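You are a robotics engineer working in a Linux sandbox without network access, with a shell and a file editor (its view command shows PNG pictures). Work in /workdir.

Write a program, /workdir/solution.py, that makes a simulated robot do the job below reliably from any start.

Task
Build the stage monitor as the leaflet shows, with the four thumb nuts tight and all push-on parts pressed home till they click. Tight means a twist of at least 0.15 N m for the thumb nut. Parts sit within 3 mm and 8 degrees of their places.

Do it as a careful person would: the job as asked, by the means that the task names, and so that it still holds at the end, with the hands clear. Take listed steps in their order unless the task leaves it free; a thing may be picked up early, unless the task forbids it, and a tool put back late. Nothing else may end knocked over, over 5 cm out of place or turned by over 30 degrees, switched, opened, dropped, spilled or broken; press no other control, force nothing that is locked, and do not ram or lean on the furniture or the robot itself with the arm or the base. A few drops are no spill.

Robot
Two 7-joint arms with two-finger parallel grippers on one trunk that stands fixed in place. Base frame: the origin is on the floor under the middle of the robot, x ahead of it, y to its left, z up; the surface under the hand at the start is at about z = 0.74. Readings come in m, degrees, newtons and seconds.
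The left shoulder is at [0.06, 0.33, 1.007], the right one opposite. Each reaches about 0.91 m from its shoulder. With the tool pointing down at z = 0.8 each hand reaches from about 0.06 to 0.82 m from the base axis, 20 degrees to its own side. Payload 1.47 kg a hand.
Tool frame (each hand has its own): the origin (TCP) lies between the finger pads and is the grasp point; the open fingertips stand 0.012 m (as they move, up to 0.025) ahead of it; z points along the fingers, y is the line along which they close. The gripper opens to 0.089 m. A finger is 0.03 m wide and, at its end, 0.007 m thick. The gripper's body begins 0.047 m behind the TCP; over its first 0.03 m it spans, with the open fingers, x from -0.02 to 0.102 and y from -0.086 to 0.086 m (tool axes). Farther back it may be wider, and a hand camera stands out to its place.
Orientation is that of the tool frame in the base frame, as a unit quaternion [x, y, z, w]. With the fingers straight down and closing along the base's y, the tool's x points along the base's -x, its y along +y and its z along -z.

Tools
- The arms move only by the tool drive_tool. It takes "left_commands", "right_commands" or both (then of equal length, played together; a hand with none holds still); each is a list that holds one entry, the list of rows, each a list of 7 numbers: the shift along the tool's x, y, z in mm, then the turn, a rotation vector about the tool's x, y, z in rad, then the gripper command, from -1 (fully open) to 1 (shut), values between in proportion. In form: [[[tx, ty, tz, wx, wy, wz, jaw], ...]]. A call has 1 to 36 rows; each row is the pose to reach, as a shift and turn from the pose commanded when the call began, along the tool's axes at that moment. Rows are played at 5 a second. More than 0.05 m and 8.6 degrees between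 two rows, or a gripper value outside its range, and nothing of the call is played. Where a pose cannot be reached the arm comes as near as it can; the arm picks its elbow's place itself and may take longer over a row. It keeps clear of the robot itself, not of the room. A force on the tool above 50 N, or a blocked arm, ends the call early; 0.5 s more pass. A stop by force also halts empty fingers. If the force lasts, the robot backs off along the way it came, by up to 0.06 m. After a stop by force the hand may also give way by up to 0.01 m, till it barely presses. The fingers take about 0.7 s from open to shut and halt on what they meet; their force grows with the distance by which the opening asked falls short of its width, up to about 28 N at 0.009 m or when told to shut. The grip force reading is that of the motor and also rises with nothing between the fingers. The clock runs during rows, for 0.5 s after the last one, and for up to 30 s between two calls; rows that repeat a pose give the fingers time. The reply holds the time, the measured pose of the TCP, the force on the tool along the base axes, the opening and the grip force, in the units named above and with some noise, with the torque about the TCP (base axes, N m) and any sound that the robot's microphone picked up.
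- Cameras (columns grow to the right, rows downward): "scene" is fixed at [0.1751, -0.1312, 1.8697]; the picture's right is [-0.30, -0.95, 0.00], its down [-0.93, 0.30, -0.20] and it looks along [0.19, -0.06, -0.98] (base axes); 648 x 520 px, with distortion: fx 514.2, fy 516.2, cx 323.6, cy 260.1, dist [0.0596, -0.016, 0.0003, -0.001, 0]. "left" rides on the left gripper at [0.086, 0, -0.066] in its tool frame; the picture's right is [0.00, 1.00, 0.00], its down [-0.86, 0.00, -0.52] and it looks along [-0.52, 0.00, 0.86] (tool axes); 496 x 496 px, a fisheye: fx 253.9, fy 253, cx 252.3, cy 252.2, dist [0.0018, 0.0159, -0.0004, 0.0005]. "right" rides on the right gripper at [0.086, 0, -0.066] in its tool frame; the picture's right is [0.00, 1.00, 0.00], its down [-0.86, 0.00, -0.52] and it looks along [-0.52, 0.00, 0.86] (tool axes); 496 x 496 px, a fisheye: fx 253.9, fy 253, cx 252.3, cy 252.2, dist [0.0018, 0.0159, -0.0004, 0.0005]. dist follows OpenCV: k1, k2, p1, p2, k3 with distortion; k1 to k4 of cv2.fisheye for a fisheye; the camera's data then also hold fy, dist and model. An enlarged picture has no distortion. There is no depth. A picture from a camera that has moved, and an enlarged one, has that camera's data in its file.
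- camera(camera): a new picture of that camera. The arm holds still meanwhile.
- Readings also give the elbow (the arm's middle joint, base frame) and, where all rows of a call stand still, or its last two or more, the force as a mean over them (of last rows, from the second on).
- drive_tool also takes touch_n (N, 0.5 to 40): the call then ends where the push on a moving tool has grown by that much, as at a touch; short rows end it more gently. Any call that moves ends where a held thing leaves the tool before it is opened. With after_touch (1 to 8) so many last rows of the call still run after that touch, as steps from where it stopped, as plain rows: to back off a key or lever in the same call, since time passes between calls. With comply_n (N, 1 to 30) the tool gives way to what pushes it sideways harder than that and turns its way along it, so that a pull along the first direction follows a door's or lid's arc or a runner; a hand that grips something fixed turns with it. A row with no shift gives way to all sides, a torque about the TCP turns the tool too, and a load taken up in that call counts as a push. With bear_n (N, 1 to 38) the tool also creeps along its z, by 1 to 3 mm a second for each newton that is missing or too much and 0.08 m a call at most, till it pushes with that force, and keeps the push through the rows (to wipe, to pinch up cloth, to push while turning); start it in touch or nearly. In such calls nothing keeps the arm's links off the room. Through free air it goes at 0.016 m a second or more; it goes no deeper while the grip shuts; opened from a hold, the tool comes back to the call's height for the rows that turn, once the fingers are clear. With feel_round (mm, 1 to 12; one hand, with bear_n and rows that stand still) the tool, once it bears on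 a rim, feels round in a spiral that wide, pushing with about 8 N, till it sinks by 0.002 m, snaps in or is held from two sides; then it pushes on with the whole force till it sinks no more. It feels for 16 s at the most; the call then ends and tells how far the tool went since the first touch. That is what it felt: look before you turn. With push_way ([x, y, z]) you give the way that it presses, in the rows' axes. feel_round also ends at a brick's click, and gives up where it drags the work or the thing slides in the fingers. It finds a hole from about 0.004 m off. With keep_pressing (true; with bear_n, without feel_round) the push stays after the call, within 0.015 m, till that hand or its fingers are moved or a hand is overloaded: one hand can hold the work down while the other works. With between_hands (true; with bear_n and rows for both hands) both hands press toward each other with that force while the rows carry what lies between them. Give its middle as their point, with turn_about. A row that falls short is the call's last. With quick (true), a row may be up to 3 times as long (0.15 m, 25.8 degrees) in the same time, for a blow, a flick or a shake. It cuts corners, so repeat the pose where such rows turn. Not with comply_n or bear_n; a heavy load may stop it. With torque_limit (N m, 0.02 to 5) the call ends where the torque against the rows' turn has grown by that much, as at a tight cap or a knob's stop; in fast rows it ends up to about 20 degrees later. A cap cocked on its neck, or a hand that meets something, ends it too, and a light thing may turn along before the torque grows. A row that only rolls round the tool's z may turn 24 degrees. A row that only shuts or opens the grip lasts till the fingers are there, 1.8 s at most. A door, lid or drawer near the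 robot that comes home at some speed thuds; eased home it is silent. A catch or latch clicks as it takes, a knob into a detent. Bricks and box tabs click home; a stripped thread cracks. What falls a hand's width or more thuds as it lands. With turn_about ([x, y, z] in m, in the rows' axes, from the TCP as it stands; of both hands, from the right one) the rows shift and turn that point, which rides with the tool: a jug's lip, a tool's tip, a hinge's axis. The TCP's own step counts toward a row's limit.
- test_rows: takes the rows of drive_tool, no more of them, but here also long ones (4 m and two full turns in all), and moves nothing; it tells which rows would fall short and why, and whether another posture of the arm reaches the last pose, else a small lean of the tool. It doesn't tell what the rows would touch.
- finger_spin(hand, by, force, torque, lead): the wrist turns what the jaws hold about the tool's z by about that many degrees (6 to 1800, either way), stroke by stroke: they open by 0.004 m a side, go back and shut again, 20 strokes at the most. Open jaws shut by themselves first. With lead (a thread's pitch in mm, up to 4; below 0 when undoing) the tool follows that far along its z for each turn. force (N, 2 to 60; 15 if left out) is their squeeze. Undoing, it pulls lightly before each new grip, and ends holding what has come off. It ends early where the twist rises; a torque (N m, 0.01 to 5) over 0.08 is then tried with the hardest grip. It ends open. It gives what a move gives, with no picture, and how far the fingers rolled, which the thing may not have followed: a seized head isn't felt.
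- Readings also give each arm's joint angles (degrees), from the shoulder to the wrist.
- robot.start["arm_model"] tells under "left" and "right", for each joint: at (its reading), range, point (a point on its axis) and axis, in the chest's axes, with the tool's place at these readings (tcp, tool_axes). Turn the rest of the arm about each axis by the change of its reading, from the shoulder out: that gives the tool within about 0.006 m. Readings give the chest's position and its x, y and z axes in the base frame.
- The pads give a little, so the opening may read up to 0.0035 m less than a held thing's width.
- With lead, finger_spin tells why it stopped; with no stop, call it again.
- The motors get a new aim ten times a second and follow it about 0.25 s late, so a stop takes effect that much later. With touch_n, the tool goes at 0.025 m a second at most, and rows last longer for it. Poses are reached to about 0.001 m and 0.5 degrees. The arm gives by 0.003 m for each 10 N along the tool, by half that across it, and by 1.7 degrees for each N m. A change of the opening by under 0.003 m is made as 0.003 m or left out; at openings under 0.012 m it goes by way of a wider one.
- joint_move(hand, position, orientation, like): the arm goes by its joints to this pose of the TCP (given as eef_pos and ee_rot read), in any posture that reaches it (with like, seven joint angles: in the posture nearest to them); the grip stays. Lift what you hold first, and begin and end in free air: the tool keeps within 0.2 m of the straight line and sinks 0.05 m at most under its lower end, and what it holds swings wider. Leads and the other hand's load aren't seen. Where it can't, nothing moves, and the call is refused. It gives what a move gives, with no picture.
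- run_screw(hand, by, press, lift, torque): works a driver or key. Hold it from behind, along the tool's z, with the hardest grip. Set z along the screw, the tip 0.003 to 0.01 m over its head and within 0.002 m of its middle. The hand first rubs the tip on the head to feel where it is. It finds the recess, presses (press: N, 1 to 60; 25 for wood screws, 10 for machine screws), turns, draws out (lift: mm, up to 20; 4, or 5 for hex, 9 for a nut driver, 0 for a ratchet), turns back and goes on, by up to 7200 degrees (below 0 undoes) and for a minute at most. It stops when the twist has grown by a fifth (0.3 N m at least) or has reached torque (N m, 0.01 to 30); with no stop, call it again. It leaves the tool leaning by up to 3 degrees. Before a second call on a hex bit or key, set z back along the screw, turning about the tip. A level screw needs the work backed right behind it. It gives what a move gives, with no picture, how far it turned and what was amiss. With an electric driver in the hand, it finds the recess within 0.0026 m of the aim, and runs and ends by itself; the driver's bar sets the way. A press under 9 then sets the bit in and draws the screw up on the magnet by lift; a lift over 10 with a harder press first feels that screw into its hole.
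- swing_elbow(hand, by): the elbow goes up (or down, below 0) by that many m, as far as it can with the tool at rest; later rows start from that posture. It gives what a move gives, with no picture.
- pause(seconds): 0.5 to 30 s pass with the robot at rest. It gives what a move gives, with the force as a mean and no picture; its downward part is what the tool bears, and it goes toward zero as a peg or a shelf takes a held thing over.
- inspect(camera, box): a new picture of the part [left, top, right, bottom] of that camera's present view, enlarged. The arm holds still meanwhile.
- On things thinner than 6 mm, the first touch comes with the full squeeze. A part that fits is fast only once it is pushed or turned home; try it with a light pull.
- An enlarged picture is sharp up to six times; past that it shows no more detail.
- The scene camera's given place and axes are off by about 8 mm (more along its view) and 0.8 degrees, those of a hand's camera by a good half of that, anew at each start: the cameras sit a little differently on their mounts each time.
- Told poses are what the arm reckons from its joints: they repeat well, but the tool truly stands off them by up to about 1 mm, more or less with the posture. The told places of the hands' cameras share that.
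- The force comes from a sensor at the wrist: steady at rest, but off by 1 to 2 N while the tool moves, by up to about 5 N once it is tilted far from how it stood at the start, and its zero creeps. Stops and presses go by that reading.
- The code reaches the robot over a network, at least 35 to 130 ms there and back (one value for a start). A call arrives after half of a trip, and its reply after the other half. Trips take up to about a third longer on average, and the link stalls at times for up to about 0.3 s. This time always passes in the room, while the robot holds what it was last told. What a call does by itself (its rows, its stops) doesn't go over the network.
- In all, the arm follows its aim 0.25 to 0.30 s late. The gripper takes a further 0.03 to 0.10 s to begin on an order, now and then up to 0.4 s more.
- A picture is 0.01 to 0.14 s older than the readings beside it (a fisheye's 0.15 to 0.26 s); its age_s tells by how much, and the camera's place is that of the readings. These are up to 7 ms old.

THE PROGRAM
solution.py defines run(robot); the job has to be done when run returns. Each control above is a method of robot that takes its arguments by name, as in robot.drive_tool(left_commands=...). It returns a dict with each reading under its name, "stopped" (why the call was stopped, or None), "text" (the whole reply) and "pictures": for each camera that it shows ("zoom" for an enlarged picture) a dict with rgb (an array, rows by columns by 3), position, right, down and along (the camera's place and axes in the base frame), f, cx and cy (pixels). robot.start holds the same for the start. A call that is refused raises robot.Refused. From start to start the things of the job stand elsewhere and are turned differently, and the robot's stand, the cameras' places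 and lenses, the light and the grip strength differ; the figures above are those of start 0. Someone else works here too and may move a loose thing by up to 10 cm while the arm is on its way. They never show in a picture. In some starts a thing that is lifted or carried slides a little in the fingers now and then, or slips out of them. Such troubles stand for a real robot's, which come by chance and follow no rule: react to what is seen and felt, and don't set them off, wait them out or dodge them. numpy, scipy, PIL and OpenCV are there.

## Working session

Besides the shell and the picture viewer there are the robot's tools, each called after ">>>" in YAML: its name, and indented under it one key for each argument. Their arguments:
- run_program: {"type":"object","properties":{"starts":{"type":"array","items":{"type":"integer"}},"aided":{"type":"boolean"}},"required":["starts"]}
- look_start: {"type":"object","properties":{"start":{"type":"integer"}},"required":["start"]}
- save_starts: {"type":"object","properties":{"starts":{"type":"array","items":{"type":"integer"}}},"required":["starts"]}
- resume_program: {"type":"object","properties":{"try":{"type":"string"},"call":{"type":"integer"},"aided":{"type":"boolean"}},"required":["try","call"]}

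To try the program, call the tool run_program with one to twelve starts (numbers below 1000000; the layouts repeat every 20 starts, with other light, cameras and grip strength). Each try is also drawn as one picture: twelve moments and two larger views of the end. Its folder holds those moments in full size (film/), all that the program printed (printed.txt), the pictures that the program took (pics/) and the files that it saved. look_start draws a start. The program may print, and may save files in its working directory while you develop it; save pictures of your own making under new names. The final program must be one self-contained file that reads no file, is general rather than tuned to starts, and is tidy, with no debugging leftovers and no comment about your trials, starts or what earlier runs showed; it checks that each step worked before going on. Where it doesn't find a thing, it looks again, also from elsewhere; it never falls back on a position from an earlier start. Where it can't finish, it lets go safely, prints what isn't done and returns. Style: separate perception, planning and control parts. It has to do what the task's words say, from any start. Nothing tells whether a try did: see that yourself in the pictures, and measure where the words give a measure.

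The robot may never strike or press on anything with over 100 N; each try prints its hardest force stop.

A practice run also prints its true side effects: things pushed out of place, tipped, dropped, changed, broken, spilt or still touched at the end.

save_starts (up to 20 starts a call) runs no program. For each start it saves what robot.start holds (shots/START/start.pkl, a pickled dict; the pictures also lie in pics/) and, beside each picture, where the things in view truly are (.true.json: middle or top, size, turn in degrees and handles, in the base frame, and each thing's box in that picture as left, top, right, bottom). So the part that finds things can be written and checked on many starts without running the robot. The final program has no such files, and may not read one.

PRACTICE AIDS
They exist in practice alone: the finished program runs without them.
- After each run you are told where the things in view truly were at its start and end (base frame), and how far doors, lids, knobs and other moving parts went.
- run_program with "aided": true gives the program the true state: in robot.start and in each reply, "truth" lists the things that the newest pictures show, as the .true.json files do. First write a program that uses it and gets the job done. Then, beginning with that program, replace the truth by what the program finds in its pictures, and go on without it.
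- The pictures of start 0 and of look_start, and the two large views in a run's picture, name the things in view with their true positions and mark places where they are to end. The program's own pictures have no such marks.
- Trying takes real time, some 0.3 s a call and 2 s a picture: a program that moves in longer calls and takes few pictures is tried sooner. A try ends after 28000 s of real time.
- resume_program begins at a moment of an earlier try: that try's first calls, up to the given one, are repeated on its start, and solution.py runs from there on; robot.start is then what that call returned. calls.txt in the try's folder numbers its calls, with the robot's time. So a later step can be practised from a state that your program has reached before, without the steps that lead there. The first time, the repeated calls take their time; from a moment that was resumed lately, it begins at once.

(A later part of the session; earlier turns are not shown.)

View /tmp/a.png

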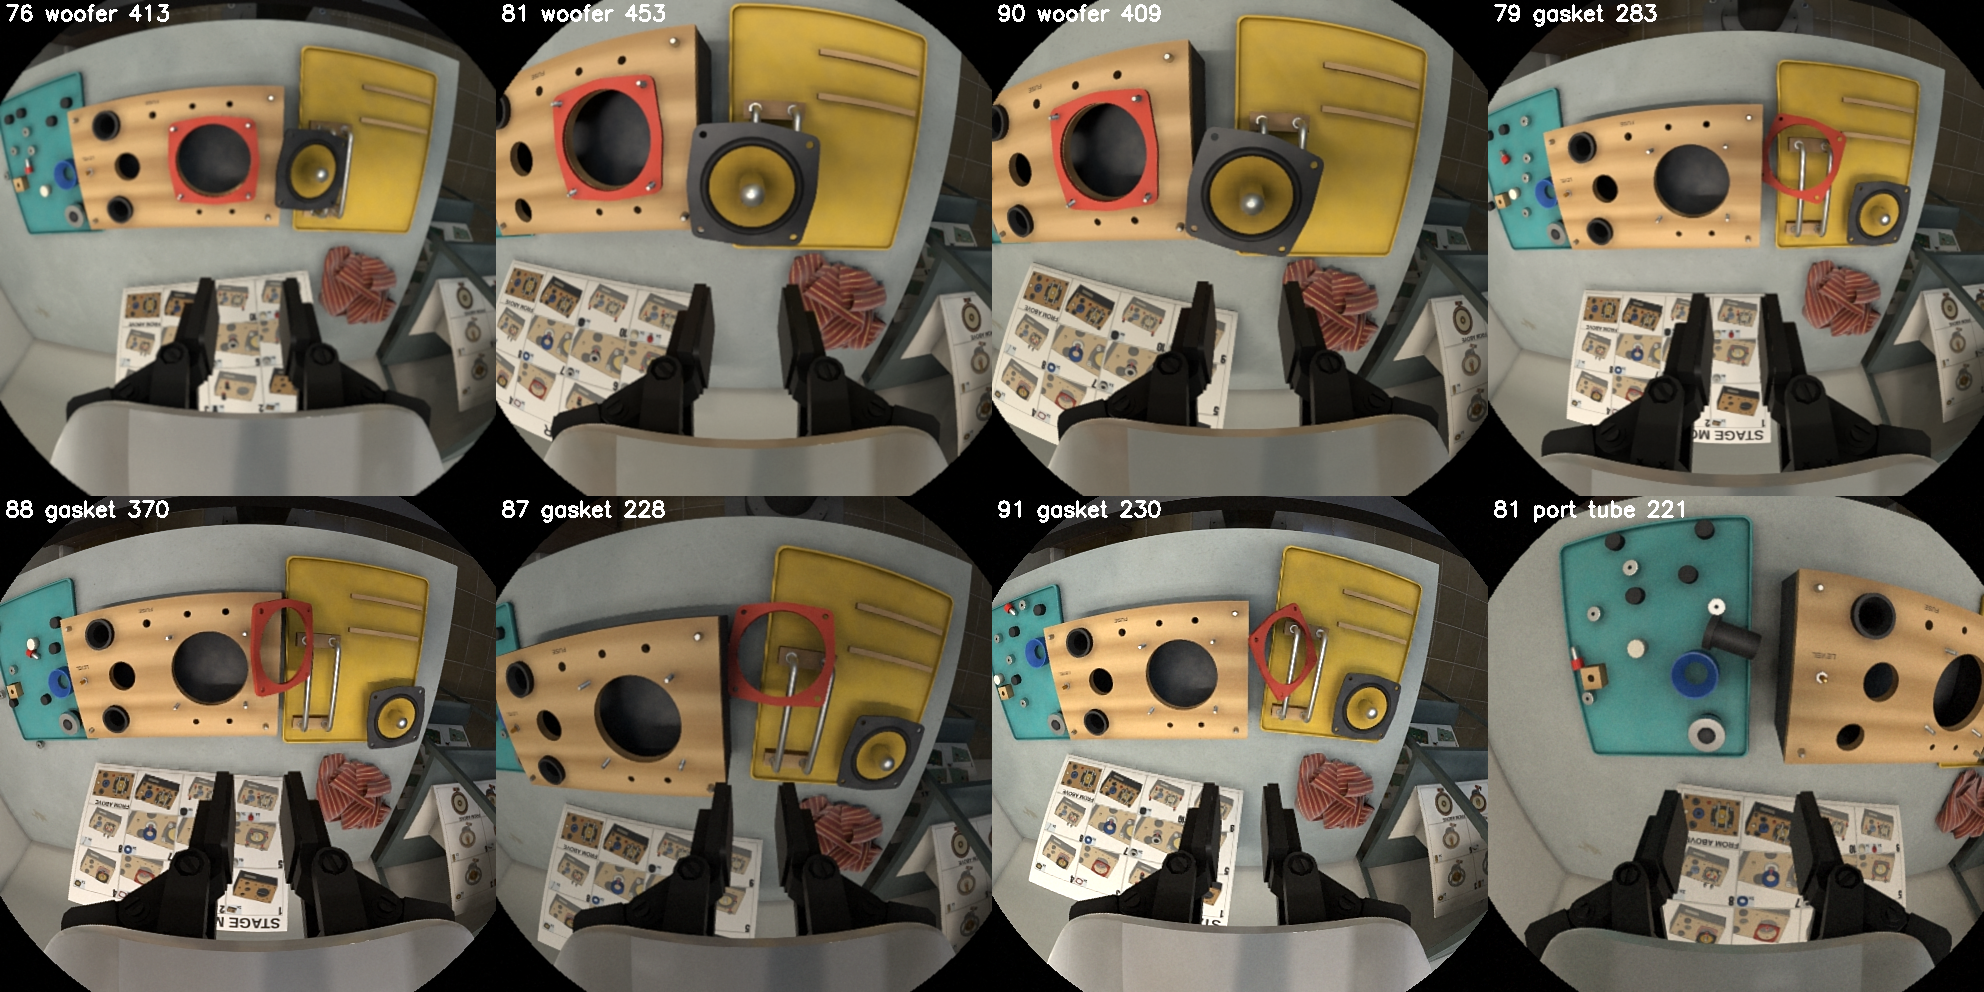

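```bash
cd /workdir && wc -l src/*.py && cat src/e_hand.py
```

```text
   111 src/a_geometry.py
   334 src/b_things.py
   201 src/c1_view.py
   147 src/c2_find.py
   207 src/c3_bench.py
    87 src/d1_kin.py
   386 src/d2_plan.py
   193 src/e_hand.py
   152 src/f_scout.py
   334 src/g_job.py
  2152 total
# ======================================================================================
# Control
# ======================================================================================

class Hand:
    """Moves one arm and its gripper, and keeps their latest readings."""

    def __init__(self, robot, side):
        self.robot, self.side = robot, side
        self.arm, self.camera = Arm(robot.start, side), Camera(robot, side)
        self.jaw, self.clicks, self.parked = -1.0, 0, False
        self.read(robot.start)
        self.aim = self.pose  # the pose that was last commanded

    def read(self, reply):
        self.pose = Pose(reply[f"{self.side}_eef_pos"],
                         Rotation.from_quat(reply[f"{self.side}_ee_rot"]).as_matrix())
        self.joints = np.array(reply[f"{self.side}_joint angles"])
        self.gap = reply[f"{self.side}_finger_gap"]
        self.clicks += sum(text.count("snap") for text in reply["text"].splitlines()
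                           if text.startswith("heard"))

    def order(self, control, aim, **arguments):
        """Calls a control that leads to aim, if that is known; tells why it stopped early, if so."""
        try:
            reply = getattr(self.robot, control)(**arguments)
        except self.robot.Refused as refusal:
            raise Mishap(f"the {self.side} arm refused a move: {refusal}") from refusal
        self.read(reply)
        stopped = reply["stopped"] or ("out of reach" if "out of reach" in reply["text"] else "")
        self.aim = self.pose if stopped or aim is None else aim
        return stopped

    def drive(self, poses, **options):
        """Goes through the poses; tells why it stopped early, if so."""
        empty = self.jaw < 1 or self.gap < 3 * MM
        while poses:
            batch = poses[:36]
            steps = [self.aim.inverse() @ pose for pose in batch]
            rows = [[*(step.p / MM).tolist(), *Rotation.from_matrix(step.R).as_rotvec().tolist(),
                     self.jaw] for step in steps]
            stopped = self.order("drive_tool", None if "bear_n" in options else batch[-1],
                                 **{f"{self.side}_commands": [rows]}, **options)
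            if empty and "left the tool" in stopped:
                # What open fingers have pressed on counts as held till they leave it.
                nearest = np.argmin([np.linalg.norm(pose.p - self.pose.p) for pose in batch])
                poses, empty = poses[nearest:], False
            elif stopped:
                return stopped
            else:
                poses = poses[36:]
        return ""

    def expect(self, stopped, *reasons):
        """Tells whether a move stopped early for one of the reasons; any other is a mishap."""
        if stopped and not any(reason in stopped for reason in reasons):
            raise Mishap(f"the {self.side} hand's move ended early: {stopped}")
        return bool(stopped)

    def follow(self, poses):
        """Goes through the poses in free air and comes to rest."""
        goal = poses[-1]
        for tolerance in (1.5 * MM, 6 * MM):
            self.expect(self.drive([*poses, goal]))
            if np.linalg.norm(self.pose.p - goal.p) < tolerance:
                return
            # A push leaves the commanded pose off the one that was read; in free air they agree.
            self.aim, poses = self.pose, line(self.pose, goal, 0.03)
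        raise Mishap(f"the {self.side} hand fell short of its aim")

    def glide(self, goal, step=0.03):
        self.follow(line(self.aim, goal, step))

    def swing(self, goal, joints):
        self.expect(self.order("joint_move", goal, hand=self.side, like=joints.tolist(),
                               position=goal.p.tolist(),
                               orientation=Rotation.from_matrix(goal.R).as_quat().tolist()))

    def feel(self, goal, force, step=3 * MM):
        """Moves toward the goal till it is there or pushes with the force; tells if it touched."""
        stopped = self.drive([*line(self.aim, goal, step), goal], touch_n=force)
        return self.expect(stopped, "changed by as much", "passed its limit")

    def feel_round(self, force, radius):
        """Bears down and circles till the load drops into its hole."""
        self.drive([self.aim] * 3, bear_n=force, feel_round=radius / MM,
                   push_way=(-UP @ self.aim.R).tolist())

    def push_down(self, force):
        """Pushes slowly up to the force or, with None, up to the arm's own limit of 50 N."""
        poses = [self.aim.shifted(-UP * depth) for depth in np.linspace(0, 0.045, 36)]
        stopped = self.drive(poses, **({"touch_n": force} if force else {}))
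        self.expect(stopped, "changed by as much", "passed its limit", "blocked")

    def set_gap(self, gap):
        self.jaw = float(np.clip(1 - 2 * gap / FULL_GAP, -1, 1))
        self.drive([self.aim] * 2)

    def holds(self, grip):
        return self.jaw == 1 and abs(self.gap - grip.width + MM) < 3.5 * MM

    def screw(self, torque, pitch):
        """Turns what is between the fingers clockwise for a while; tells if the torque was reached."""
        stopped = self.order("finger_spin", None, hand=self.side, by=1800, force=15, torque=torque,
                             lead=pitch)
        self.jaw = float(np.clip(1 - 2 * self.gap / FULL_GAP, -1, 1))
        return self.expect(stopped, "torque asked")

    def look(self):
        self.order("pause", self.aim, seconds=0.5)
        return self.camera.glance(self.pose, self.gap)

    @property
    def shape(self):
        return hand_shape(round(self.gap, 3))

    @property
    def is_low(self):
        return self.pose(self.shape)[:, 2].min() < SWING_HEIGHT - 0.01


class Crew:
    """Both hands; moves them about the bench, one at a time."""

    def __init__(self, robot, bench):
        self.bench = bench
        self.hands = {side: Hand(robot, side) for side in TRAYS}
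        self.planner = Planner({side: hand.arm for side, hand in self.hands.items()}, bench)
        self.working = self.hands["right"]

    @property
    def clicks(self):
        return sum(hand.clicks for hand in self.hands.values())

    def call(self, side):
        """The hand of that side, with the other one out of its way."""
        for hand in self.hands.values():
            if hand.side != side and not hand.parked:
                self.swing(hand, *self.planner.parking(hand.side))
                hand.parked = True
        self.working = self.hands[side]
        self.working.parked = False
        return self.working

    def carry(self, hand, goal, joints, load=()):
        """Goes to the goal over whatever is in the way; load holds points of what the hand holds."""
        shape = np.vstack([hand.shape, np.reshape(load, (-1, 3))])
        hand.follow(self.planner.route(hand.side, hand.aim, hand.joints, goal, joints, shape))

    def lower(self, hand, goal, joints, load=()):
        """Like carry, but feels its way down at the end; tells whether it touched something."""
        self.carry(hand, goal.shifted(UP * 0.03), joints, load)
        return hand.feel(goal, 8, 5 * MM)

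    def rise(self, hand):
        if hand.is_low:
            self.carry(hand, *self.planner.gate(hand.side, hand.aim, round(hand.gap, 3)))

    def back_off(self, hand):
        """Draws a hand gently out of what it has met: upward, or else back along its fingers."""
        for way in (UP, -hand.pose.axis):
            if not hand.is_low or not hand.feel(hand.pose.shifted(way * 0.04), 15, 5 * MM):
                return

    def swing(self, hand, goal, joints):
        self.rise(hand)
        hand.swing(goal, joints)

    def approach(self, stance, gap):
        """Brings the empty hand well above the stance, with that opening."""
        hand = self.call(stance.side)
        self.rise(hand)
        hand.set_gap(gap)
        hand.swing(*self.planner.gate(stance.side, stance.tool, gap))
        return hand

    def look_at(self, target, heading, height, side=None):
        """A camera after a look down on the target, or None if no arm can get there."""
        for side in [side] if side else self.planner.sides(target):
            if vantage := self.planner.vantage(side, target, heading, height):
                hand = self.call(side)
                self.swing(hand, *vantage)
                hand.look()
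                return hand.camera
        return None

    def look_round(self, target, count):
        """Yields a camera after each of so many close looks at the target from different sides."""
        cameras = (self.look_at(target, heading, max(target[2] + 0.15, 0.955))
                   for heading in (180, 60, -60, 120, -120, 0))
        return itertools.islice(filter(None, cameras), count)
```

```bash
cd /workdir && grep -a -n "REFUSED" runs/020_start80/log.txt | head -20; grep -a -n "REFUSED" runs/020_start86/log.txt | head -20; grep -a -c REFUSED runs/019_*/log.txt runs/020_*/log.txt
```

```text
682:# REFUSED joint_move it found no way there; nothing moved
687:# REFUSED joint_move it found no way there; nothing moved
692:# REFUSED joint_move it found no way there; nothing moved
697:# REFUSED joint_move it found no way there; nothing moved
702:# REFUSED joint_move it found no way there; nothing moved
864:# REFUSED joint_move it found no way there; nothing moved
869:# REFUSED joint_move it found no way there; nothing moved
874:# REFUSED joint_move it found no way there; nothing moved
runs/019_start60/log.txt:0
runs/019_start62/log.txt:0
runs/019_start63/log.txt:0
runs/019_start64/log.txt:0
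runs/019_start68/log.txt:0
runs/019_start69/log.txt:0
runs/019_start71/log.txt:0
runs/019_start72/log.txt:0
runs/019_start73/log.txt:0
runs/019_start74/log.txt:0
runs/019_start75/log.txt:0
runs/019_start78/log.txt:0
runs/020_start76/log.txt:0
runs/020_start77/log.txt:0
runs/020_start79/log.txt:0
runs/020_start80/log.txt:5
runs/020_start81/log.txt:0
runs/020_start83/log.txt:0
runs/020_start85/log.txt:0
runs/020_start86/log.txt:3
runs/020_start87/log.txt:0
runs/020_start88/log.txt:0
runs/020_start90/log.txt:0
runs/020_start91/log.txt:0
```

```bash
cd /workdir && cat src/d1_kin.py src/d2_plan.py
```

```text
# ======================================================================================
# Planning
# ======================================================================================

SWING_HEIGHT = CABINET_TOP + 0.08  # an empty hand stays above this when it moves by its joints
MEETING = (0.42, 0.0, 0.98)  # where one hand passes a thing to the other


class Mishap(Exception):
    """A step did not go as planned."""


class Arm:
    """The joint chain of one arm, to foresee which poses it reaches and in what posture."""

    def __init__(self, start, side):
        model = start["arm_model"][side]
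        chest = Pose(start["chest position"], np.transpose(start["chest axes"]))
        self.side, self.mirror = side, 1 if side == "right" else -1
        self.rest, self.limits = np.array(model["at"]), np.array(model["range"])
        self.points, self.axes = chest(model["point"]), unit(model["axis"]) @ chest.R.T
        axes = Rotation.from_matrix(np.transpose(model["tool_axes"])).as_matrix()
        self.tool = chest @ Pose(model["tcp"], axes)
        self.shoulder = self.points[0]

    def forward(self, joints):
        """For rows of joint angles: the tool's place and axes, and each joint's point and axis."""
        R, p, points, axes = np.tile(np.eye(3), (len(joints), 1, 1)), 0, [], []
        for point, axis, angles in zip(self.points, self.axes, np.radians(joints - self.rest).T):
            points.append(R @ point + p)
            axes.append(R @ axis)
            K = np.cross(np.eye(3), axis)
            R = R @ (np.eye(3) + np.multiply.outer(np.sin(angles), K)
                     + np.multiply.outer(1 - np.cos(angles), K @ K))
            p = points[-1] - R @ point
        return R @ self.tool.p + p, R @ self.tool.R, np.stack(points, 1), np.stack(axes, 1)

    def solve(self, places, turns, joints):
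        """Joint angles near the given ones, the third kept, for rows of tool poses; else NaN."""
        joints, free, open_rows = joints.copy(), [0, 1, 3, 4, 5, 6], np.arange(len(joints))
        for _ in range(25):
            p, R, points, axes = self.forward(joints[open_rows])
            twists = Rotation.from_matrix(turns[open_rows] @ R.transpose(0, 2, 1)).as_rotvec()
            errors = np.c_[places[open_rows] - p, 0.3 * twists]
            J = np.dstack([np.cross(axes, p[:, None] - points), 0.3 * axes])[:, free]
            steps = np.degrees(np.linalg.solve(J @ J.transpose(0, 2, 1) + 1e-4 * np.eye(6),
                                               J @ errors[..., None])[..., 0])
            steps *= 25 / np.maximum(abs(steps).max(1, keepdims=True), 25)
            joints[np.ix_(open_rows, free)] += steps
            open_rows = open_rows[np.linalg.norm(errors, axis=1) > 3e-4]
            if not len(open_rows):
                break
        joints[open_rows] = np.nan
        return wrap(joints)

    def strain(self, joints):
        """0 for an easy posture, more near the joints' limits or a straight elbow, or infinite."""
        room = np.minimum(joints - self.limits[:, 0], self.limits[:, 1] - joints)
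        room[:, 3] = np.minimum(room[:, 3], (joints[:, 3] - 20) / 2)
        room = room.min(1)
        strain = np.maximum(30 - room, 0) ** 2 / 200 + abs(joints[:, 2]) / 45
        return np.where(room > 5, strain, np.inf)

    def postures(self, poses):
        """For each tool pose the easiest joint angles, and their strain."""
        swivels = np.array([0, -25, 25, -50, 50])
        places = np.repeat([pose.p for pose in poses], len(swivels), 0)
        turns = np.repeat([pose.R for pose in poses], len(swivels), 0)
        reach = places - 0.25 * turns[:, :, 2] - self.shoulder
        level = turns[:, :, 0] - turns[:, :, 2] * turns[:, 2:, 0] / (turns[:, 2:, 2] - 1.001)
        joints = np.tile([0.0, 0, 0, 110, 0, 70, 0], (len(places), 1))
        joints[:, 2] = np.tile(swivels, len(poses))
        joints[:, 0] = self.mirror * bearing(reach.T) - joints[:, 2]
        joints[:, 6] = wrap(self.mirror * (bearing(reach.T) - bearing(level.T)))
        joints = self.solve(places, turns, joints)
        strain = self.strain(joints).reshape(len(poses), -1)
        return joints[np.arange(len(poses)) * len(swivels) + strain.argmin(1)], strain.min(1)

    def easiest(self, poses):
        """The first of the poses, or a much easier later one, with its joint angles; or None."""
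        if not poses:
            return None
        joints, strain = self.postures(poses)
        choice = np.argmin(strain + np.arange(len(poses)))
        return (poses[choice], joints[choice]) if np.isfinite(strain[choice]) else None


class Relief:
    """The height of everything on the table, on a grid of millimetres."""

    CORNER, SHAPE = np.array([0.0, -1.0]), (1500, 1000)
    MARGIN_COSTS = {1: 3.0, 3: 1.0, 5: 0.3, 9: 0.0}  # of passing things so many mm away

    def __init__(self, pieces):
        heights = np.full(self.SHAPE, TABLE, np.float32)
        for piece in sorted(pieces, key=lambda piece: piece[:, 2].max()):
            hull = cv2.convexHull(np.int32((piece[:, :2] - self.CORNER) / MM * 16))
            cv2.fillConvexPoly(heights, hull, float(piece[:, 2].max()), shift=4)
        self.heights = heights
        self.widened = {
            margin: cv2.dilate(heights, cv2.getStructuringElement(cv2.MORPH_ELLIPSE, (2 * margin + 1,) * 2))
            for margin in self.MARGIN_COSTS}

    def cells(self, points):
        columns, rows = np.moveaxis(np.rint((points[..., :2] - self.CORNER) / MM).astype(int), -1, 0)
        return np.clip(rows, 0, self.SHAPE[0] - 1), np.clip(columns, 0, self.SHAPE[1] - 1)

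    def lifts(self, poses, shape):
        """For each margin and pose, how far the shape must be lifted to be clear of everything."""
        points = np.array([pose(shape) for pose in poses])
        cells = self.cells(points)
        return np.array([(heights[cells] - points[..., 2]).max(1)
                         for heights in self.widened.values()])

    def room(self, level):
        """For each cell, how far it is from anything that stands higher than the level."""
        return cv2.distanceTransform(np.uint8(self.heights < level + 2 * MM), cv2.DIST_L2, 5) * MM

    def free_spot(self, tray):
        """The point of a tray's floor that is farthest from everything in it."""
        points = tray.pose(block(range(-110, 61, 5), range(-90, 91, 5), (5,)))
        return points[self.room(TRAY_FLOOR)[self.cells(points)].argmax()]


def skin(pieces, spacing):
    """Points all over the surfaces of convex pieces, about that far apart."""
    points = []
    for piece in pieces:
        for a, b, c in piece[ConvexHull(piece, qhull_options="QJ").simplices]:
            n = int(np.linalg.norm([b - a, c - b, a - c], axis=1).max() / spacing) + 1
            points += [a + (b - a) * i / n + (c - a) * j / n
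                       for i in range(n + 1) for j in range(n + 1 - i)]
    points = np.array(points)
    return points[np.unique(np.rint(points / spacing * 1.5), axis=0, return_index=True)[1]]


@cache
def hand_shape(*gaps):
    """Points on the hand with its fingers at each of the openings."""
    fingers = [finger_pieces(gap) for gap in gaps]
    return np.vstack([skin(HAND_BODY, 0.018), *(skin(pieces[4:], 0.012) for pieces in fingers),
                      *(skin(pieces[:4], 0.007) for pieces in fingers),
                      *(piece for pieces in fingers for piece in pieces)])


@dataclass
class Grip:
    """A way to hold a thing, in the thing's frame."""
    axes: np.ndarray  # of the tool
    hold: np.ndarray  # the point on which the pads close
    width: float  # of the thing there
    depth: float  # how far the fingertips reach past the hold
    offset: float = 0.0  # of the hold from the middle of the pads
    spare: float = 10 * MM  # how much wider than the thing the fingers come and go
    cost: float = 0.0

    @property
    def on_pad(self):
        """The hold in the tool's frame."""
        return np.array([self.offset, 0, fingertip(self.width) - self.depth])

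    @cached_property
    def tool(self):
        return Pose(self.hold - self.axes @ self.on_pad, self.axes)

    @property
    def gap(self):
        return self.width + self.spare


@dataclass
class Stance:
    """A place for the tool of one side, which has to stay higher by lift to be clear."""
    side: str
    tool: Pose
    joints: np.ndarray
    lift: float
    cost: float


@dataclass
class Move:
    """A way for one hand to take a thing from one place to another."""
    thing: Thing
    grip: Grip
    pick: Stance
    put: Stance
    cost: float

    @property
    def hold(self):
        """The point on which the pads close, in the thing's frame."""
        return self.thing.pose.local(self.pick.tool(self.grip.on_pad))

    @property
    def aim(self):
        """The thing's pose at the end."""
        return self.put.tool @ self.pick.tool.inverse() @ self.thing.pose


def cheapest_first(choices):
    return sorted(choices, key=lambda choice: choice.cost)


PAD_OFFSETS, SPARES = (0, 4, -4, 8, -8, 11, -11), (10, 6)  # mm


def grips(thing):
    """The ways to hold a thing as it lies in which it can be fitted."""
    kind, found = thing.kind, []
    lying = 45 < thing.tilt < 135
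    base = 90 if lying else 0 if thing.tilt < 45 else 180
    for heading, lean, offset, deeper, spare in itertools.product(
            kind.headings, (0, 12, -12, 18, -18, 25, -25, 40, 55), PAD_OFFSETS,
            (0, 4, -2) if lying else (0, -2.5, -4.7), SPARES):
        cost = (abs(lean) / (80 if lying else 12) + (offset / 11) ** 2 * (0.6 if lying else 1.5)
                + (0.1 if deeper > 0 else deeper ** 2 / (5 if kind is GASKET else 10))
                + (10 - spare) * 0.2)
        found.append(Grip(facing(heading, base + lean), np.array(kind.hold) * MM, kind.width,
                          kind.depth + deeper * MM, offset * MM, spare * MM, cost))
    return cheapest_first(found)


def end_grips(thing):
    """The ways to pinch a round thing that lies on its side from end to end."""
    kind = thing.kind
    if kind.symmetry or not 45 < thing.tilt < 135:
        return []
    return [Grip(facing(0, roll=roll), kind.middle, 2 * kind.middle[2], depth * MM, offset * MM,
                 spare * MM, 1.5 + (4.5 - depth) / 2 + (offset / 11) ** 2 + (10 - spare) * 0.2)
            for roll in (90, -90) for depth in (4.5, 3, 1.5, 0)
            for offset in PAD_OFFSETS for spare in SPARES]


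def flat_grips(bar):
    """The ways to take a lying bar from above, with its legs toward the tool's -y."""
    axes = facing(bar.pose.heading)
    axes = bar.pose.R.T @ (axes if axes[:, 1] @ bar.pose.axis > 0 else turn_z(180) @ axes)
    return [Grip(axes, np.array([along * np.sign(axes[0, 0]), 0, BAR.hold[2]]) * MM, BAR.width,
                 depth * MM, 0, spare * MM, abs(along - 22) / 25 + (7 - depth) / 4 + (10 - spare) * 0.2)
            for along in (22, 32, 42, -22, -32, -42) for depth in (7, 4, 2.5) for spare in SPARES]


def alike(kind, pose):
    """The poses that the kind's symmetry makes the same as this one."""
    if not kind.symmetry and abs(pose.axis[2]) < 0.9:
        level = unit(np.cross(UP, pose.axis))
        pose = Pose(pose.p, np.transpose([level, np.cross(pose.axis, level), pose.axis]))
    return [pose @ Pose(R=turn_z(angle)) for angle in range(0, 360, kind.symmetry or 15)]


def stances(arm, relief, tools, shape, leeway=0.0, slant=0.12):
    """Those of the tool's poses in which the shape is clear, if lifted by leeway at most.

    slant is the sine of the steepest closing line that is allowed.
    """
    tools = [tool for tool in tools if abs(tool.R[2, 1]) < slant and tool.axis[2] < 0.2]
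    if not tools:
        return []
    lifts = np.maximum(relief.lifts(tools, shape) + 0.8 * MM, 0)
    costs = np.array([*Relief.MARGIN_COSTS.values()])[:, None] + lifts / max(leeway, MM)
    costs[lifts > leeway] = np.inf
    clear = [(tool, lifts[costs[:, k].argmin(), k], costs[:, k].min())
             for k, tool in enumerate(tools) if np.isfinite(costs[:, k].min())]
    if not clear:
        return []
    joints, strain = arm.postures([tool.shifted(UP * rise) for rise in (0, 0.07) for tool, _, _ in clear])
    strain = strain.reshape(2, -1).max(0)
    strain[~(abs(joints[:len(clear), 6] - joints[len(clear):, 6]) < 60)] = np.inf
    return [Stance(arm.side, tool, q, lift, cost + load)
            for (tool, lift, cost), q, load in zip(clear, joints, strain) if np.isfinite(load)]


def sight_line(grip):
    """Points between the camera and a thing that is about to be gripped, in the tool's frame."""
    return np.linspace(grip.on_pad, LENS - (0, 0, 0.025), 16)[3:]


def arch_over(heights):
    """The lowest heights that are nowhere under the given ones and have no dip."""
    count = len(heights)
    corners = ConvexHull(np.r_[np.c_[np.arange(count), heights], [[0, 0], [count - 1, 0]]]).vertices
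    corners = np.sort(corners[corners < count])
    return np.interp(np.arange(count), corners, heights[corners])


class Planner:
    """Chooses hands, grips and ways that keep clear of what the bench is known to hold."""

    def __init__(self, arms, bench):
        self.arms, self.bench = arms, bench
        self.chance, self.daring = np.random.default_rng(0), 0.0

    def whim(self):
        """A random cost that grows with daring, so that a failed way is not tried over and over."""
        return self.daring * self.chance.random()

    def sides(self, point):
        """The hands in the order of their nearness to a point, each with a cost for using it."""
        across = self.bench.cabinet.local(point)[1]
        near, far = ("left", "right") if across > 0 else ("right", "left")
        return {near: 0.0, far: 2.0} if abs(across) < 0.22 else {near: 0.0}

    def picks(self, thing, ways, relief):
        """Yields each of the grips, in order, with its cost and stances for each hand that can."""
        kind, poses = thing.kind, alike(thing.kind, thing.pose)
        for grip in cheapest_first(ways):
            shape = np.vstack([hand_shape(grip.width, grip.gap), sight_line(grip)])
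            free_to_level = not kind.symmetry and abs(grip.axes[2, 1]) < 0.5
            for side, cost in self.sides(thing.middle).items():
                found = stances(self.arms[side], relief, [pose @ grip.tool for pose in poses], shape,
                                1.2 * MM, slant=0.12 if free_to_level else 0.6)
                yield grip, [replace(pick, cost=pick.cost + cost + self.whim()) for pick in found]

    def move(self, thing, picks, goal, leeway, relief, bound):
        """The cheapest way, at less cost than bound, to take the thing to the goal in one grip."""
        found = None
        for grip, choices in picks:
            if grip.cost > bound - 0.3:
                break
            if not choices:
                continue
            tools = [pose @ grip.tool for pose in alike(thing.kind, goal)]
            for put in stances(self.arms[choices[0].side], relief, tools,
                               hand_shape(grip.width, grip.gap), leeway):
                put.cost += self.whim()
                for pick in choices:
                    cost = grip.cost + pick.cost + put.cost + abs(pick.joints - put.joints).max() / 400
                    if cost < bound:
                        found, bound = Move(thing, grip, pick, put, cost), cost
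        return found

    def to_seat(self, things, seat):
        """The best way to take one of the things straight to the seat, or None."""
        found, bound = None, 8 + 3 * self.daring
        for thing in things:
            relief = Relief(self.bench.pieces(without=thing))
            picks = self.picks(thing, grips(thing), relief)
            if move := self.move(thing, picks, seat, thing.kind.leeway, relief, bound):
                found, bound = move, move.cost
        return found

    def detour(self, thing, seat):
        """A move to a free spot from which the thing is easier to take to its seat, or None.

        A thing that is upside down may need two of these.
        """
        kind, found, bound = thing.kind, None, np.inf
        relief = Relief(self.bench.pieces(without=thing))
        rests = [(tilt, lift) for tilt, lift in (*kind.rests, *kind.tumbles)
                 if not lift and (tilt == 0 or 65 < tilt < 100)]
        picks = [pick for pick in self.picks(thing, grips(thing) + end_grips(thing), relief) if pick[1]]
        for tray in sorted(self.bench.trays.values(), key=lambda tray: TRAYS[kind.side] is not tray.kind):
            spot = relief.free_spot(tray)
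            for rest in rests:
                poses = list(resting_poses(kind, rest, spot))
                for pose in poses[::len(poses) // 8 or 1]:
                    laid = Thing(kind, pose)
                    first = self.move(thing, picks, pose, 3 * MM, relief, min(bound, 12 + 3 * self.daring))
                    second = first and self.move(laid, self.picks(laid, grips(laid), relief), seat,
                                                 kind.leeway, relief, min(bound - first.cost, 6))
                    if second:
                        found, bound = first, first.cost + second.cost
                    elif thing.tilt > 135:
                        found = found or first
            if found:
                break
        return found

    def free_stance(self, side, tool):
        joints, strain = self.arms[side].postures([tool])
        return Stance(side, tool, joints[0], 0, strain[0])

    def relay(self, bar, seat):
        """Two moves for a lying bar: one hand holds it up, the other takes it to its seat."""
        relief = Relief(self.bench.pieces(without=bar))
        giver = next(iter(self.sides(bar.middle)))
        taker, heading = ("right", 0) if giver == "left" else ("left", 180)
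        offer = self.free_stance(giver, Pose(MEETING, facing(heading, roll=-45)))
        for grip in sorted(flat_grips(bar), key=lambda grip: grip.cost + self.whim()):
            picks = stances(self.arms[giver], relief, [bar.pose @ grip.tool],
                            hand_shape(BAR.width, grip.gap), (0.5 + self.daring) * MM)
            if not picks:
                continue
            offered = Thing(BAR, offer.tool @ grip.tool.inverse())
            hold = np.array(BAR.hold) * (-np.sign(grip.hold[0]), 1, 1) * MM
            other = Grip(facing(180 if grip.axes[0, 0] > 0 else 0), hold, BAR.width, BAR.depth)
            take = self.free_stance(taker, offered.pose @ other.tool)
            puts = stances(self.arms[taker], relief, [pose @ other.tool for pose in alike(BAR, seat)],
                           hand_shape(BAR.width, other.gap), BAR.leeway)
            if puts and np.isfinite(offer.cost + take.cost):
                put = min(puts, key=lambda put: put.cost + abs(put.joints - take.joints).max() / 400)
                return Move(bar, grip, picks[0], offer, 0), Move(offered, other, take, put, 0)
        return None

    def spare_place(self, side, thing, held):
        """A free spot for a thing as it is held, and the arm's joint angles above that."""
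        spot = Relief(self.bench.pieces()).free_spot(self.bench.trays[TRAYS[side]])
        foot = np.r_[thing.middle[:2], thing.pose(thing.kind.corners)[:, 2].min()]
        pose = thing.pose.shifted(spot - foot)
        return pose, self.gate(side, pose @ held.inverse(), 0)[1]

    def pressing(self, kind, place, side):
        """The best stance with the fingertips on a part that is home, if need be of the other side."""
        seat, relief = self.bench.seat(place), Relief(self.bench.pieces())
        top = seat(UP * kind.corners[:, 2].max()) + UP * fingertip(kind.press_gap)
        tools = [Pose(top, facing(seat.heading + heading)) for heading in range(0, 360, 15)]
        shape = hand_shape(kind.press_gap) - (0, 0, MM)
        found = [stance for arm in self.arms.values() for stance in stances(arm, relief, tools, shape)]
        if not found:
            raise Mishap("the fingers cannot get onto it")

        def cost(stance):
            narrow = kind is BAR and abs(stance.tool.R[:, 0] @ seat.R[:, 0]) > 0.75  # they might roll off
            return stance.cost + 1.5 * (stance.side != side) + 3 * narrow + self.whim()

        return min(found, key=cost)

    def route(self, side, start, joints, goal, goal_joints, shape):
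        """Poses that carry the shape from start to goal, low but clear of everything between.

        The way bows toward the shoulder as far as the arm's reach needs.
        """
        arm = self.arms[side]
        count = 3 * int(max(np.linalg.norm(goal.p - start.p) / 0.03,
                            np.linalg.norm(goal_joints - joints) / 6) + 2) + 1
        postures = np.linspace(joints, goal_joints, count)
        turns = arm.forward(postures)[1]
        turns[[0, -1]] = start.R, goal.R
        relief = Relief([piece for piece in self.bench.pieces() if piece[:, 2].max() < 1.1])
        bulge = np.outer(np.sin(np.linspace(0, np.pi, count)), unit((arm.shoulder - goal.p) * (1, 1, 0)))

        def bowed(bow):
            places = np.linspace(start.p, goal.p, count) + bow * bulge
            lifts = relief.lifts(list(map(Pose, places, turns)), shape)[-1] + 0.018
            places[:, 2] = arch_over(places[:, 2] + np.maximum(lifts, 0))
            return places[::3]

        def shortfalls(places):
            return np.isinf(arm.strain(arm.solve(places, turns[::3], postures[::3]))).sum()

        places = bowed(0)
        if shortfalls(places):
            places = min(map(bowed, np.arange(0, 0.17, 0.04)), key=shortfalls)
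        corners = [start, *map(Pose, places, turns[::3]), goal]
        return [pose for a, b in zip(corners, corners[1:]) for pose in line(a, b, 0.04)]

    def gate(self, side, pose, gap):
        """A reachable pose like this one, high enough to swing to, and its joint angles."""
        arm = self.arms[side]
        pose = pose.shifted(UP * max(SWING_HEIGHT - pose(hand_shape(gap))[:, 2].min(), 0))
        inward = unit((arm.shoulder - pose.p) * (1, 1, 0))
        found = arm.easiest([pose.shifted(inward * distance) for distance in np.arange(0, 0.2, 0.025)])
        if found is None:
            raise Mishap(f"the {side} hand cannot get there")
        return found

    def parking(self, side):
        """A pose that leaves the cabinet and the far tray to the other hand, and its joint angles."""
        middle = self.bench.cabinet.p[1] if self.bench.cabinet else -0.2
        return self.gate(side, Pose((0.3, middle - 0.43 * self.arms[side].mirror, 1.05), facing(180)), 0)

    def vantage(self, side, target, heading, height):
        """A pose that looks down on the target, leaning as far as need be, and its joints; or None."""
        arm, R = self.arms[side], facing(heading)
        axis = np.cross(unit((target - arm.shoulder) * (1, 1, 0)), UP)
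        leans = [turn(axis * np.radians(lean)) for lean in range(0, 41, 8)]
        poses = [Pose(target + lean @ (UP * (height - target[2]) / lean[2, 2] - 0.02 * R[:, 0]), lean @ R)
                 for lean in leans]
        lifts = Relief(self.bench.pieces()).lifts(poses, hand_shape(0, FULL_GAP))[-1]
        return arm.easiest([pose for pose, lift in zip(poses, lifts) if lift < -0.03])
```

```bash
cd /workdir && sed -n 665,706p runs/020_start80/log.txt | cut -c1-260; echo ------; sed -n 850,880p runs/020_start86/log.txt | cut -c1-260
```

```text
782 1665 r pause p [206.2, -451.8, 955.0] h-60 t0 F [1, 0, 0] gap 30.8 {'seconds': 0.5}  
# study thumb nut [216 -469 750] t96 s0.76 [776, 780, 784] -> thumb nut [215 -470 750] t96 s0.64 4.1s
# search [0.34 -0.56 0.74] 14s missing ['thumb nut'] weak []
785 1671 r joint p [321.1, -561.2, 994.7] h0 t0 F [0, 0, 0] gap 30.8   
786 1672 r pause p [320.6, -560.9, 994.7] h0 t0 F [0, 0, 0] gap 30.8 {'seconds': 0.5}  
802 1685 r joint p [233.7, -362.8, 954.7] h180 t0 F [1, 0, 0] gap 30.8   
803 1686 r pause p [233.7, -362.8, 954.8] h180 t0 F [1, 0, 0] gap 30.8 {'seconds': 0.5}  
806 1692 r joint p [204.6, -380.3, 954.9] h60 t0 F [1, 0, 0] gap 30.8   
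807 1693 r pause p [204.6, -380.3, 955.0] h60 t0 F [1, 0, 0] gap 30.8 {'seconds': 0.5}  
810 1696 r joint p [204.3, -345.8, 955.1] h-60 t0 F [0, 0, 0] gap 30.8   
811 1698 r pause p [204.3, -345.9, 955.1] h-60 t0 F [0, 0, 0] gap 30.8 {'seconds': 0.5}  
# study thumb nut [214 -363 750] t90 s0.85 [805, 809, 813] -> thumb nut [207 -367 752] t77 s0.77 4.3s
# admit thumb nut [207 -367 752] t77 s0.77
# search [0.34 -0.56 0.74] 11s missing [] weak []
# PICK l [207 -367 752] t77 c4.5(g0.9 p3.1 u0.3) gap31 h180/-120 t12/65 lift0.0
814 1710 r joint p [299.6, -636.9, 1049.7] h180 t0 F [0, 0, 0] gap 30.8   
815 1711 l drive p [299.8, 224.7, 1050.1] h-180 t0 F [0, 0, 0] gap 31.8   
# REFUSED joint_move it found no way there; nothing moved
# >> thumb nut: the left arm refused a move: it found no way there; nothing moved
# ==== thumb nut (45, 17, 8.5) call 815 t 1711
# PICK l [207 -367 752] t77 c4.7(g0.6 p3.1 u0.7) gap31 h180/-105 t12/65 lift1.8
816 1719 l drive p [299.8, 224.7, 1050.1] h-180 t0 F [0, 0, 0] gap 31.8   
# REFUSED joint_move it found no way there; nothing moved
# >> thumb nut: the left arm refused a move: it found no way there; nothing moved
# ==== thumb nut (45, 17, 8.5) call 816 t 1719
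# PICK l [207 -367 752] t77 c4.9(g0.6 p3.2 u0.9) gap31 h180/-120 t12/65 lift1.8
817 1727 l drive p [299.8, 224.7, 1050.1] h-180 t0 F [0, 0, 0] gap 31.8   
# REFUSED joint_move it found no way there; nothing moved
# >> thumb nut: the left arm refused a move: it found no way there; nothing moved
# ==== thumb nut (45, 17, 8.5) call 817 t 1727
# PICK l [207 -367 752] t77 c5.2(g1.3 p3.3 u0.4) gap31 h180/-120 t12/65 lift0.0
818 1733 l drive p [299.8, 224.7, 1050.1] h-180 t0 F [0, 0, 0] gap 31.8   
# REFUSED joint_move it found no way there; nothing moved
# >> thumb nut: the left arm refused a move: it found no way there; nothing moved
# ==== thumb nut (45, 17, 8.5) call 818 t 1733
# PICK l [207 -367 752] t77 c5.3(g0.9 p3.3 u0.8) gap31 h180/-120 t12/65 lift0.0
819 1741 l drive p [299.8, 224.7, 1050.1] h-180 t0 F [0, -1, 0] gap 31.8   
# REFUSED joint_move it found no way there; nothing moved
# >> thumb nut: the left arm refused a move: it found no way there; nothing moved
# STEP FAILED thumb nut 177
# ==== tweeter (0, -60, -19) call 819 t 1741
# PICK r [536 -446 760] t0 c0.2(g0.0 p0.0 u0.1) gap60 h105/150 t0/0 lift0.8
------
967 1901 r joint p [544.8, -596.4, 1050.3] h-180 t0 F [0, 1, 1] gap 30.8   
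968 1902 r pause p [544.9, -596.0, 1050.2] h-180 t0 F [0, 1, 1] gap 30.8 {'seconds': 0.5}  
985 1914 r joint p [324.5, -362.0, 954.5] h180 t0 F [0, 1, 1] gap 30.8   
986 1915 r pause p [324.8, -362.0, 954.7] h180 t0 F [0, 1, 1] gap 30.8 {'seconds': 0.5}  
989 1920 r joint p [294.6, -379.4, 954.5] h60 t0 F [0, 1, 1] gap 30.8   
990 1922 r pause p [294.7, -379.4, 954.6] h60 t0 F [0, 1, 1] gap 30.8 {'seconds': 0.5}  
993 1925 r joint p [294.7, -344.4, 955.1] h-60 t0 F [-1, 1, 1] gap 30.8   
994 1926 r pause p [294.6, -344.5, 954.9] h-60 t0 F [-1, 1, 1] gap 30.8 {'seconds': 0.5}  
# study thumb nut [304 -362 750] t88 s0.84 [988, 992, 996] -> thumb nut [302 -355 750] t81 s0.78 4.8s
# admit thumb nut [302 -355 750] t81 s0.78
# search [0.52 -0.60 0.74] 11s missing [] weak ['guard bar [528 8 754] t83 s0.55']
# PICK l [302 -355 750] t81 c6.2(g1.3 p3.9 u0.8) gap31 h-180/-105 t16/65 lift0.0
997 1939 r joint p [299.6, -686.0, 1050.3] h-180 t0 F [-1, 1, 1] gap 30.8   
998 1940 l drive p [299.7, 174.3, 1049.9] h180 t0 F [1, 0, 0] gap 32.1   
# REFUSED joint_move it found no way there; nothing moved
# >> thumb nut: the left arm refused a move: it found no way there; nothing moved
# ==== thumb nut (45, 17, 8.5) call 998 t 1940
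# PICK l [302 -355 750] t81 c6.4(g1.3 p4.1 u0.7) gap31 h-180/-105 t16/65 lift0.0
999 1946 l drive p [299.7, 174.3, 1049.9] h180 t0 F [1, 0, 0] gap 32.1   
# REFUSED joint_move it found no way there; nothing moved
# >> thumb nut: the left arm refused a move: it found no way there; nothing moved
# ==== thumb nut (45, 17, 8.5) call 999 t 1946
# PICK l [302 -355 750] t81 c6.6(g1.0 p4.1 u1.2) gap31 h-180/-105 t16/65 lift1.0
1000 1953 l drive p [299.7, 174.3, 1049.9] h180 t0 F [1, 0, 0] gap 32.1   
# REFUSED joint_move it found no way there; nothing moved
# >> thumb nut: the left arm refused a move: it found no way there; nothing moved
# STEP FAILED thumb nut 256
# ==== tweeter (0, -60, -19) call 1000 t 1953
# PICK r [637 -496 761] t0 c0.2(g0.0 p0.0 u0.1) gap60 h-15/-15 t0/0 lift0.8
1001 1955 l joint p [299.7, 174.3, 1049.9] h180 t0 F [1, 0, 0] gap 32.1   
1002 1956 r drive p [299.9, -684.7, 1050.0] h180 t0 F [0, 1, 1] gap 59.9   
```

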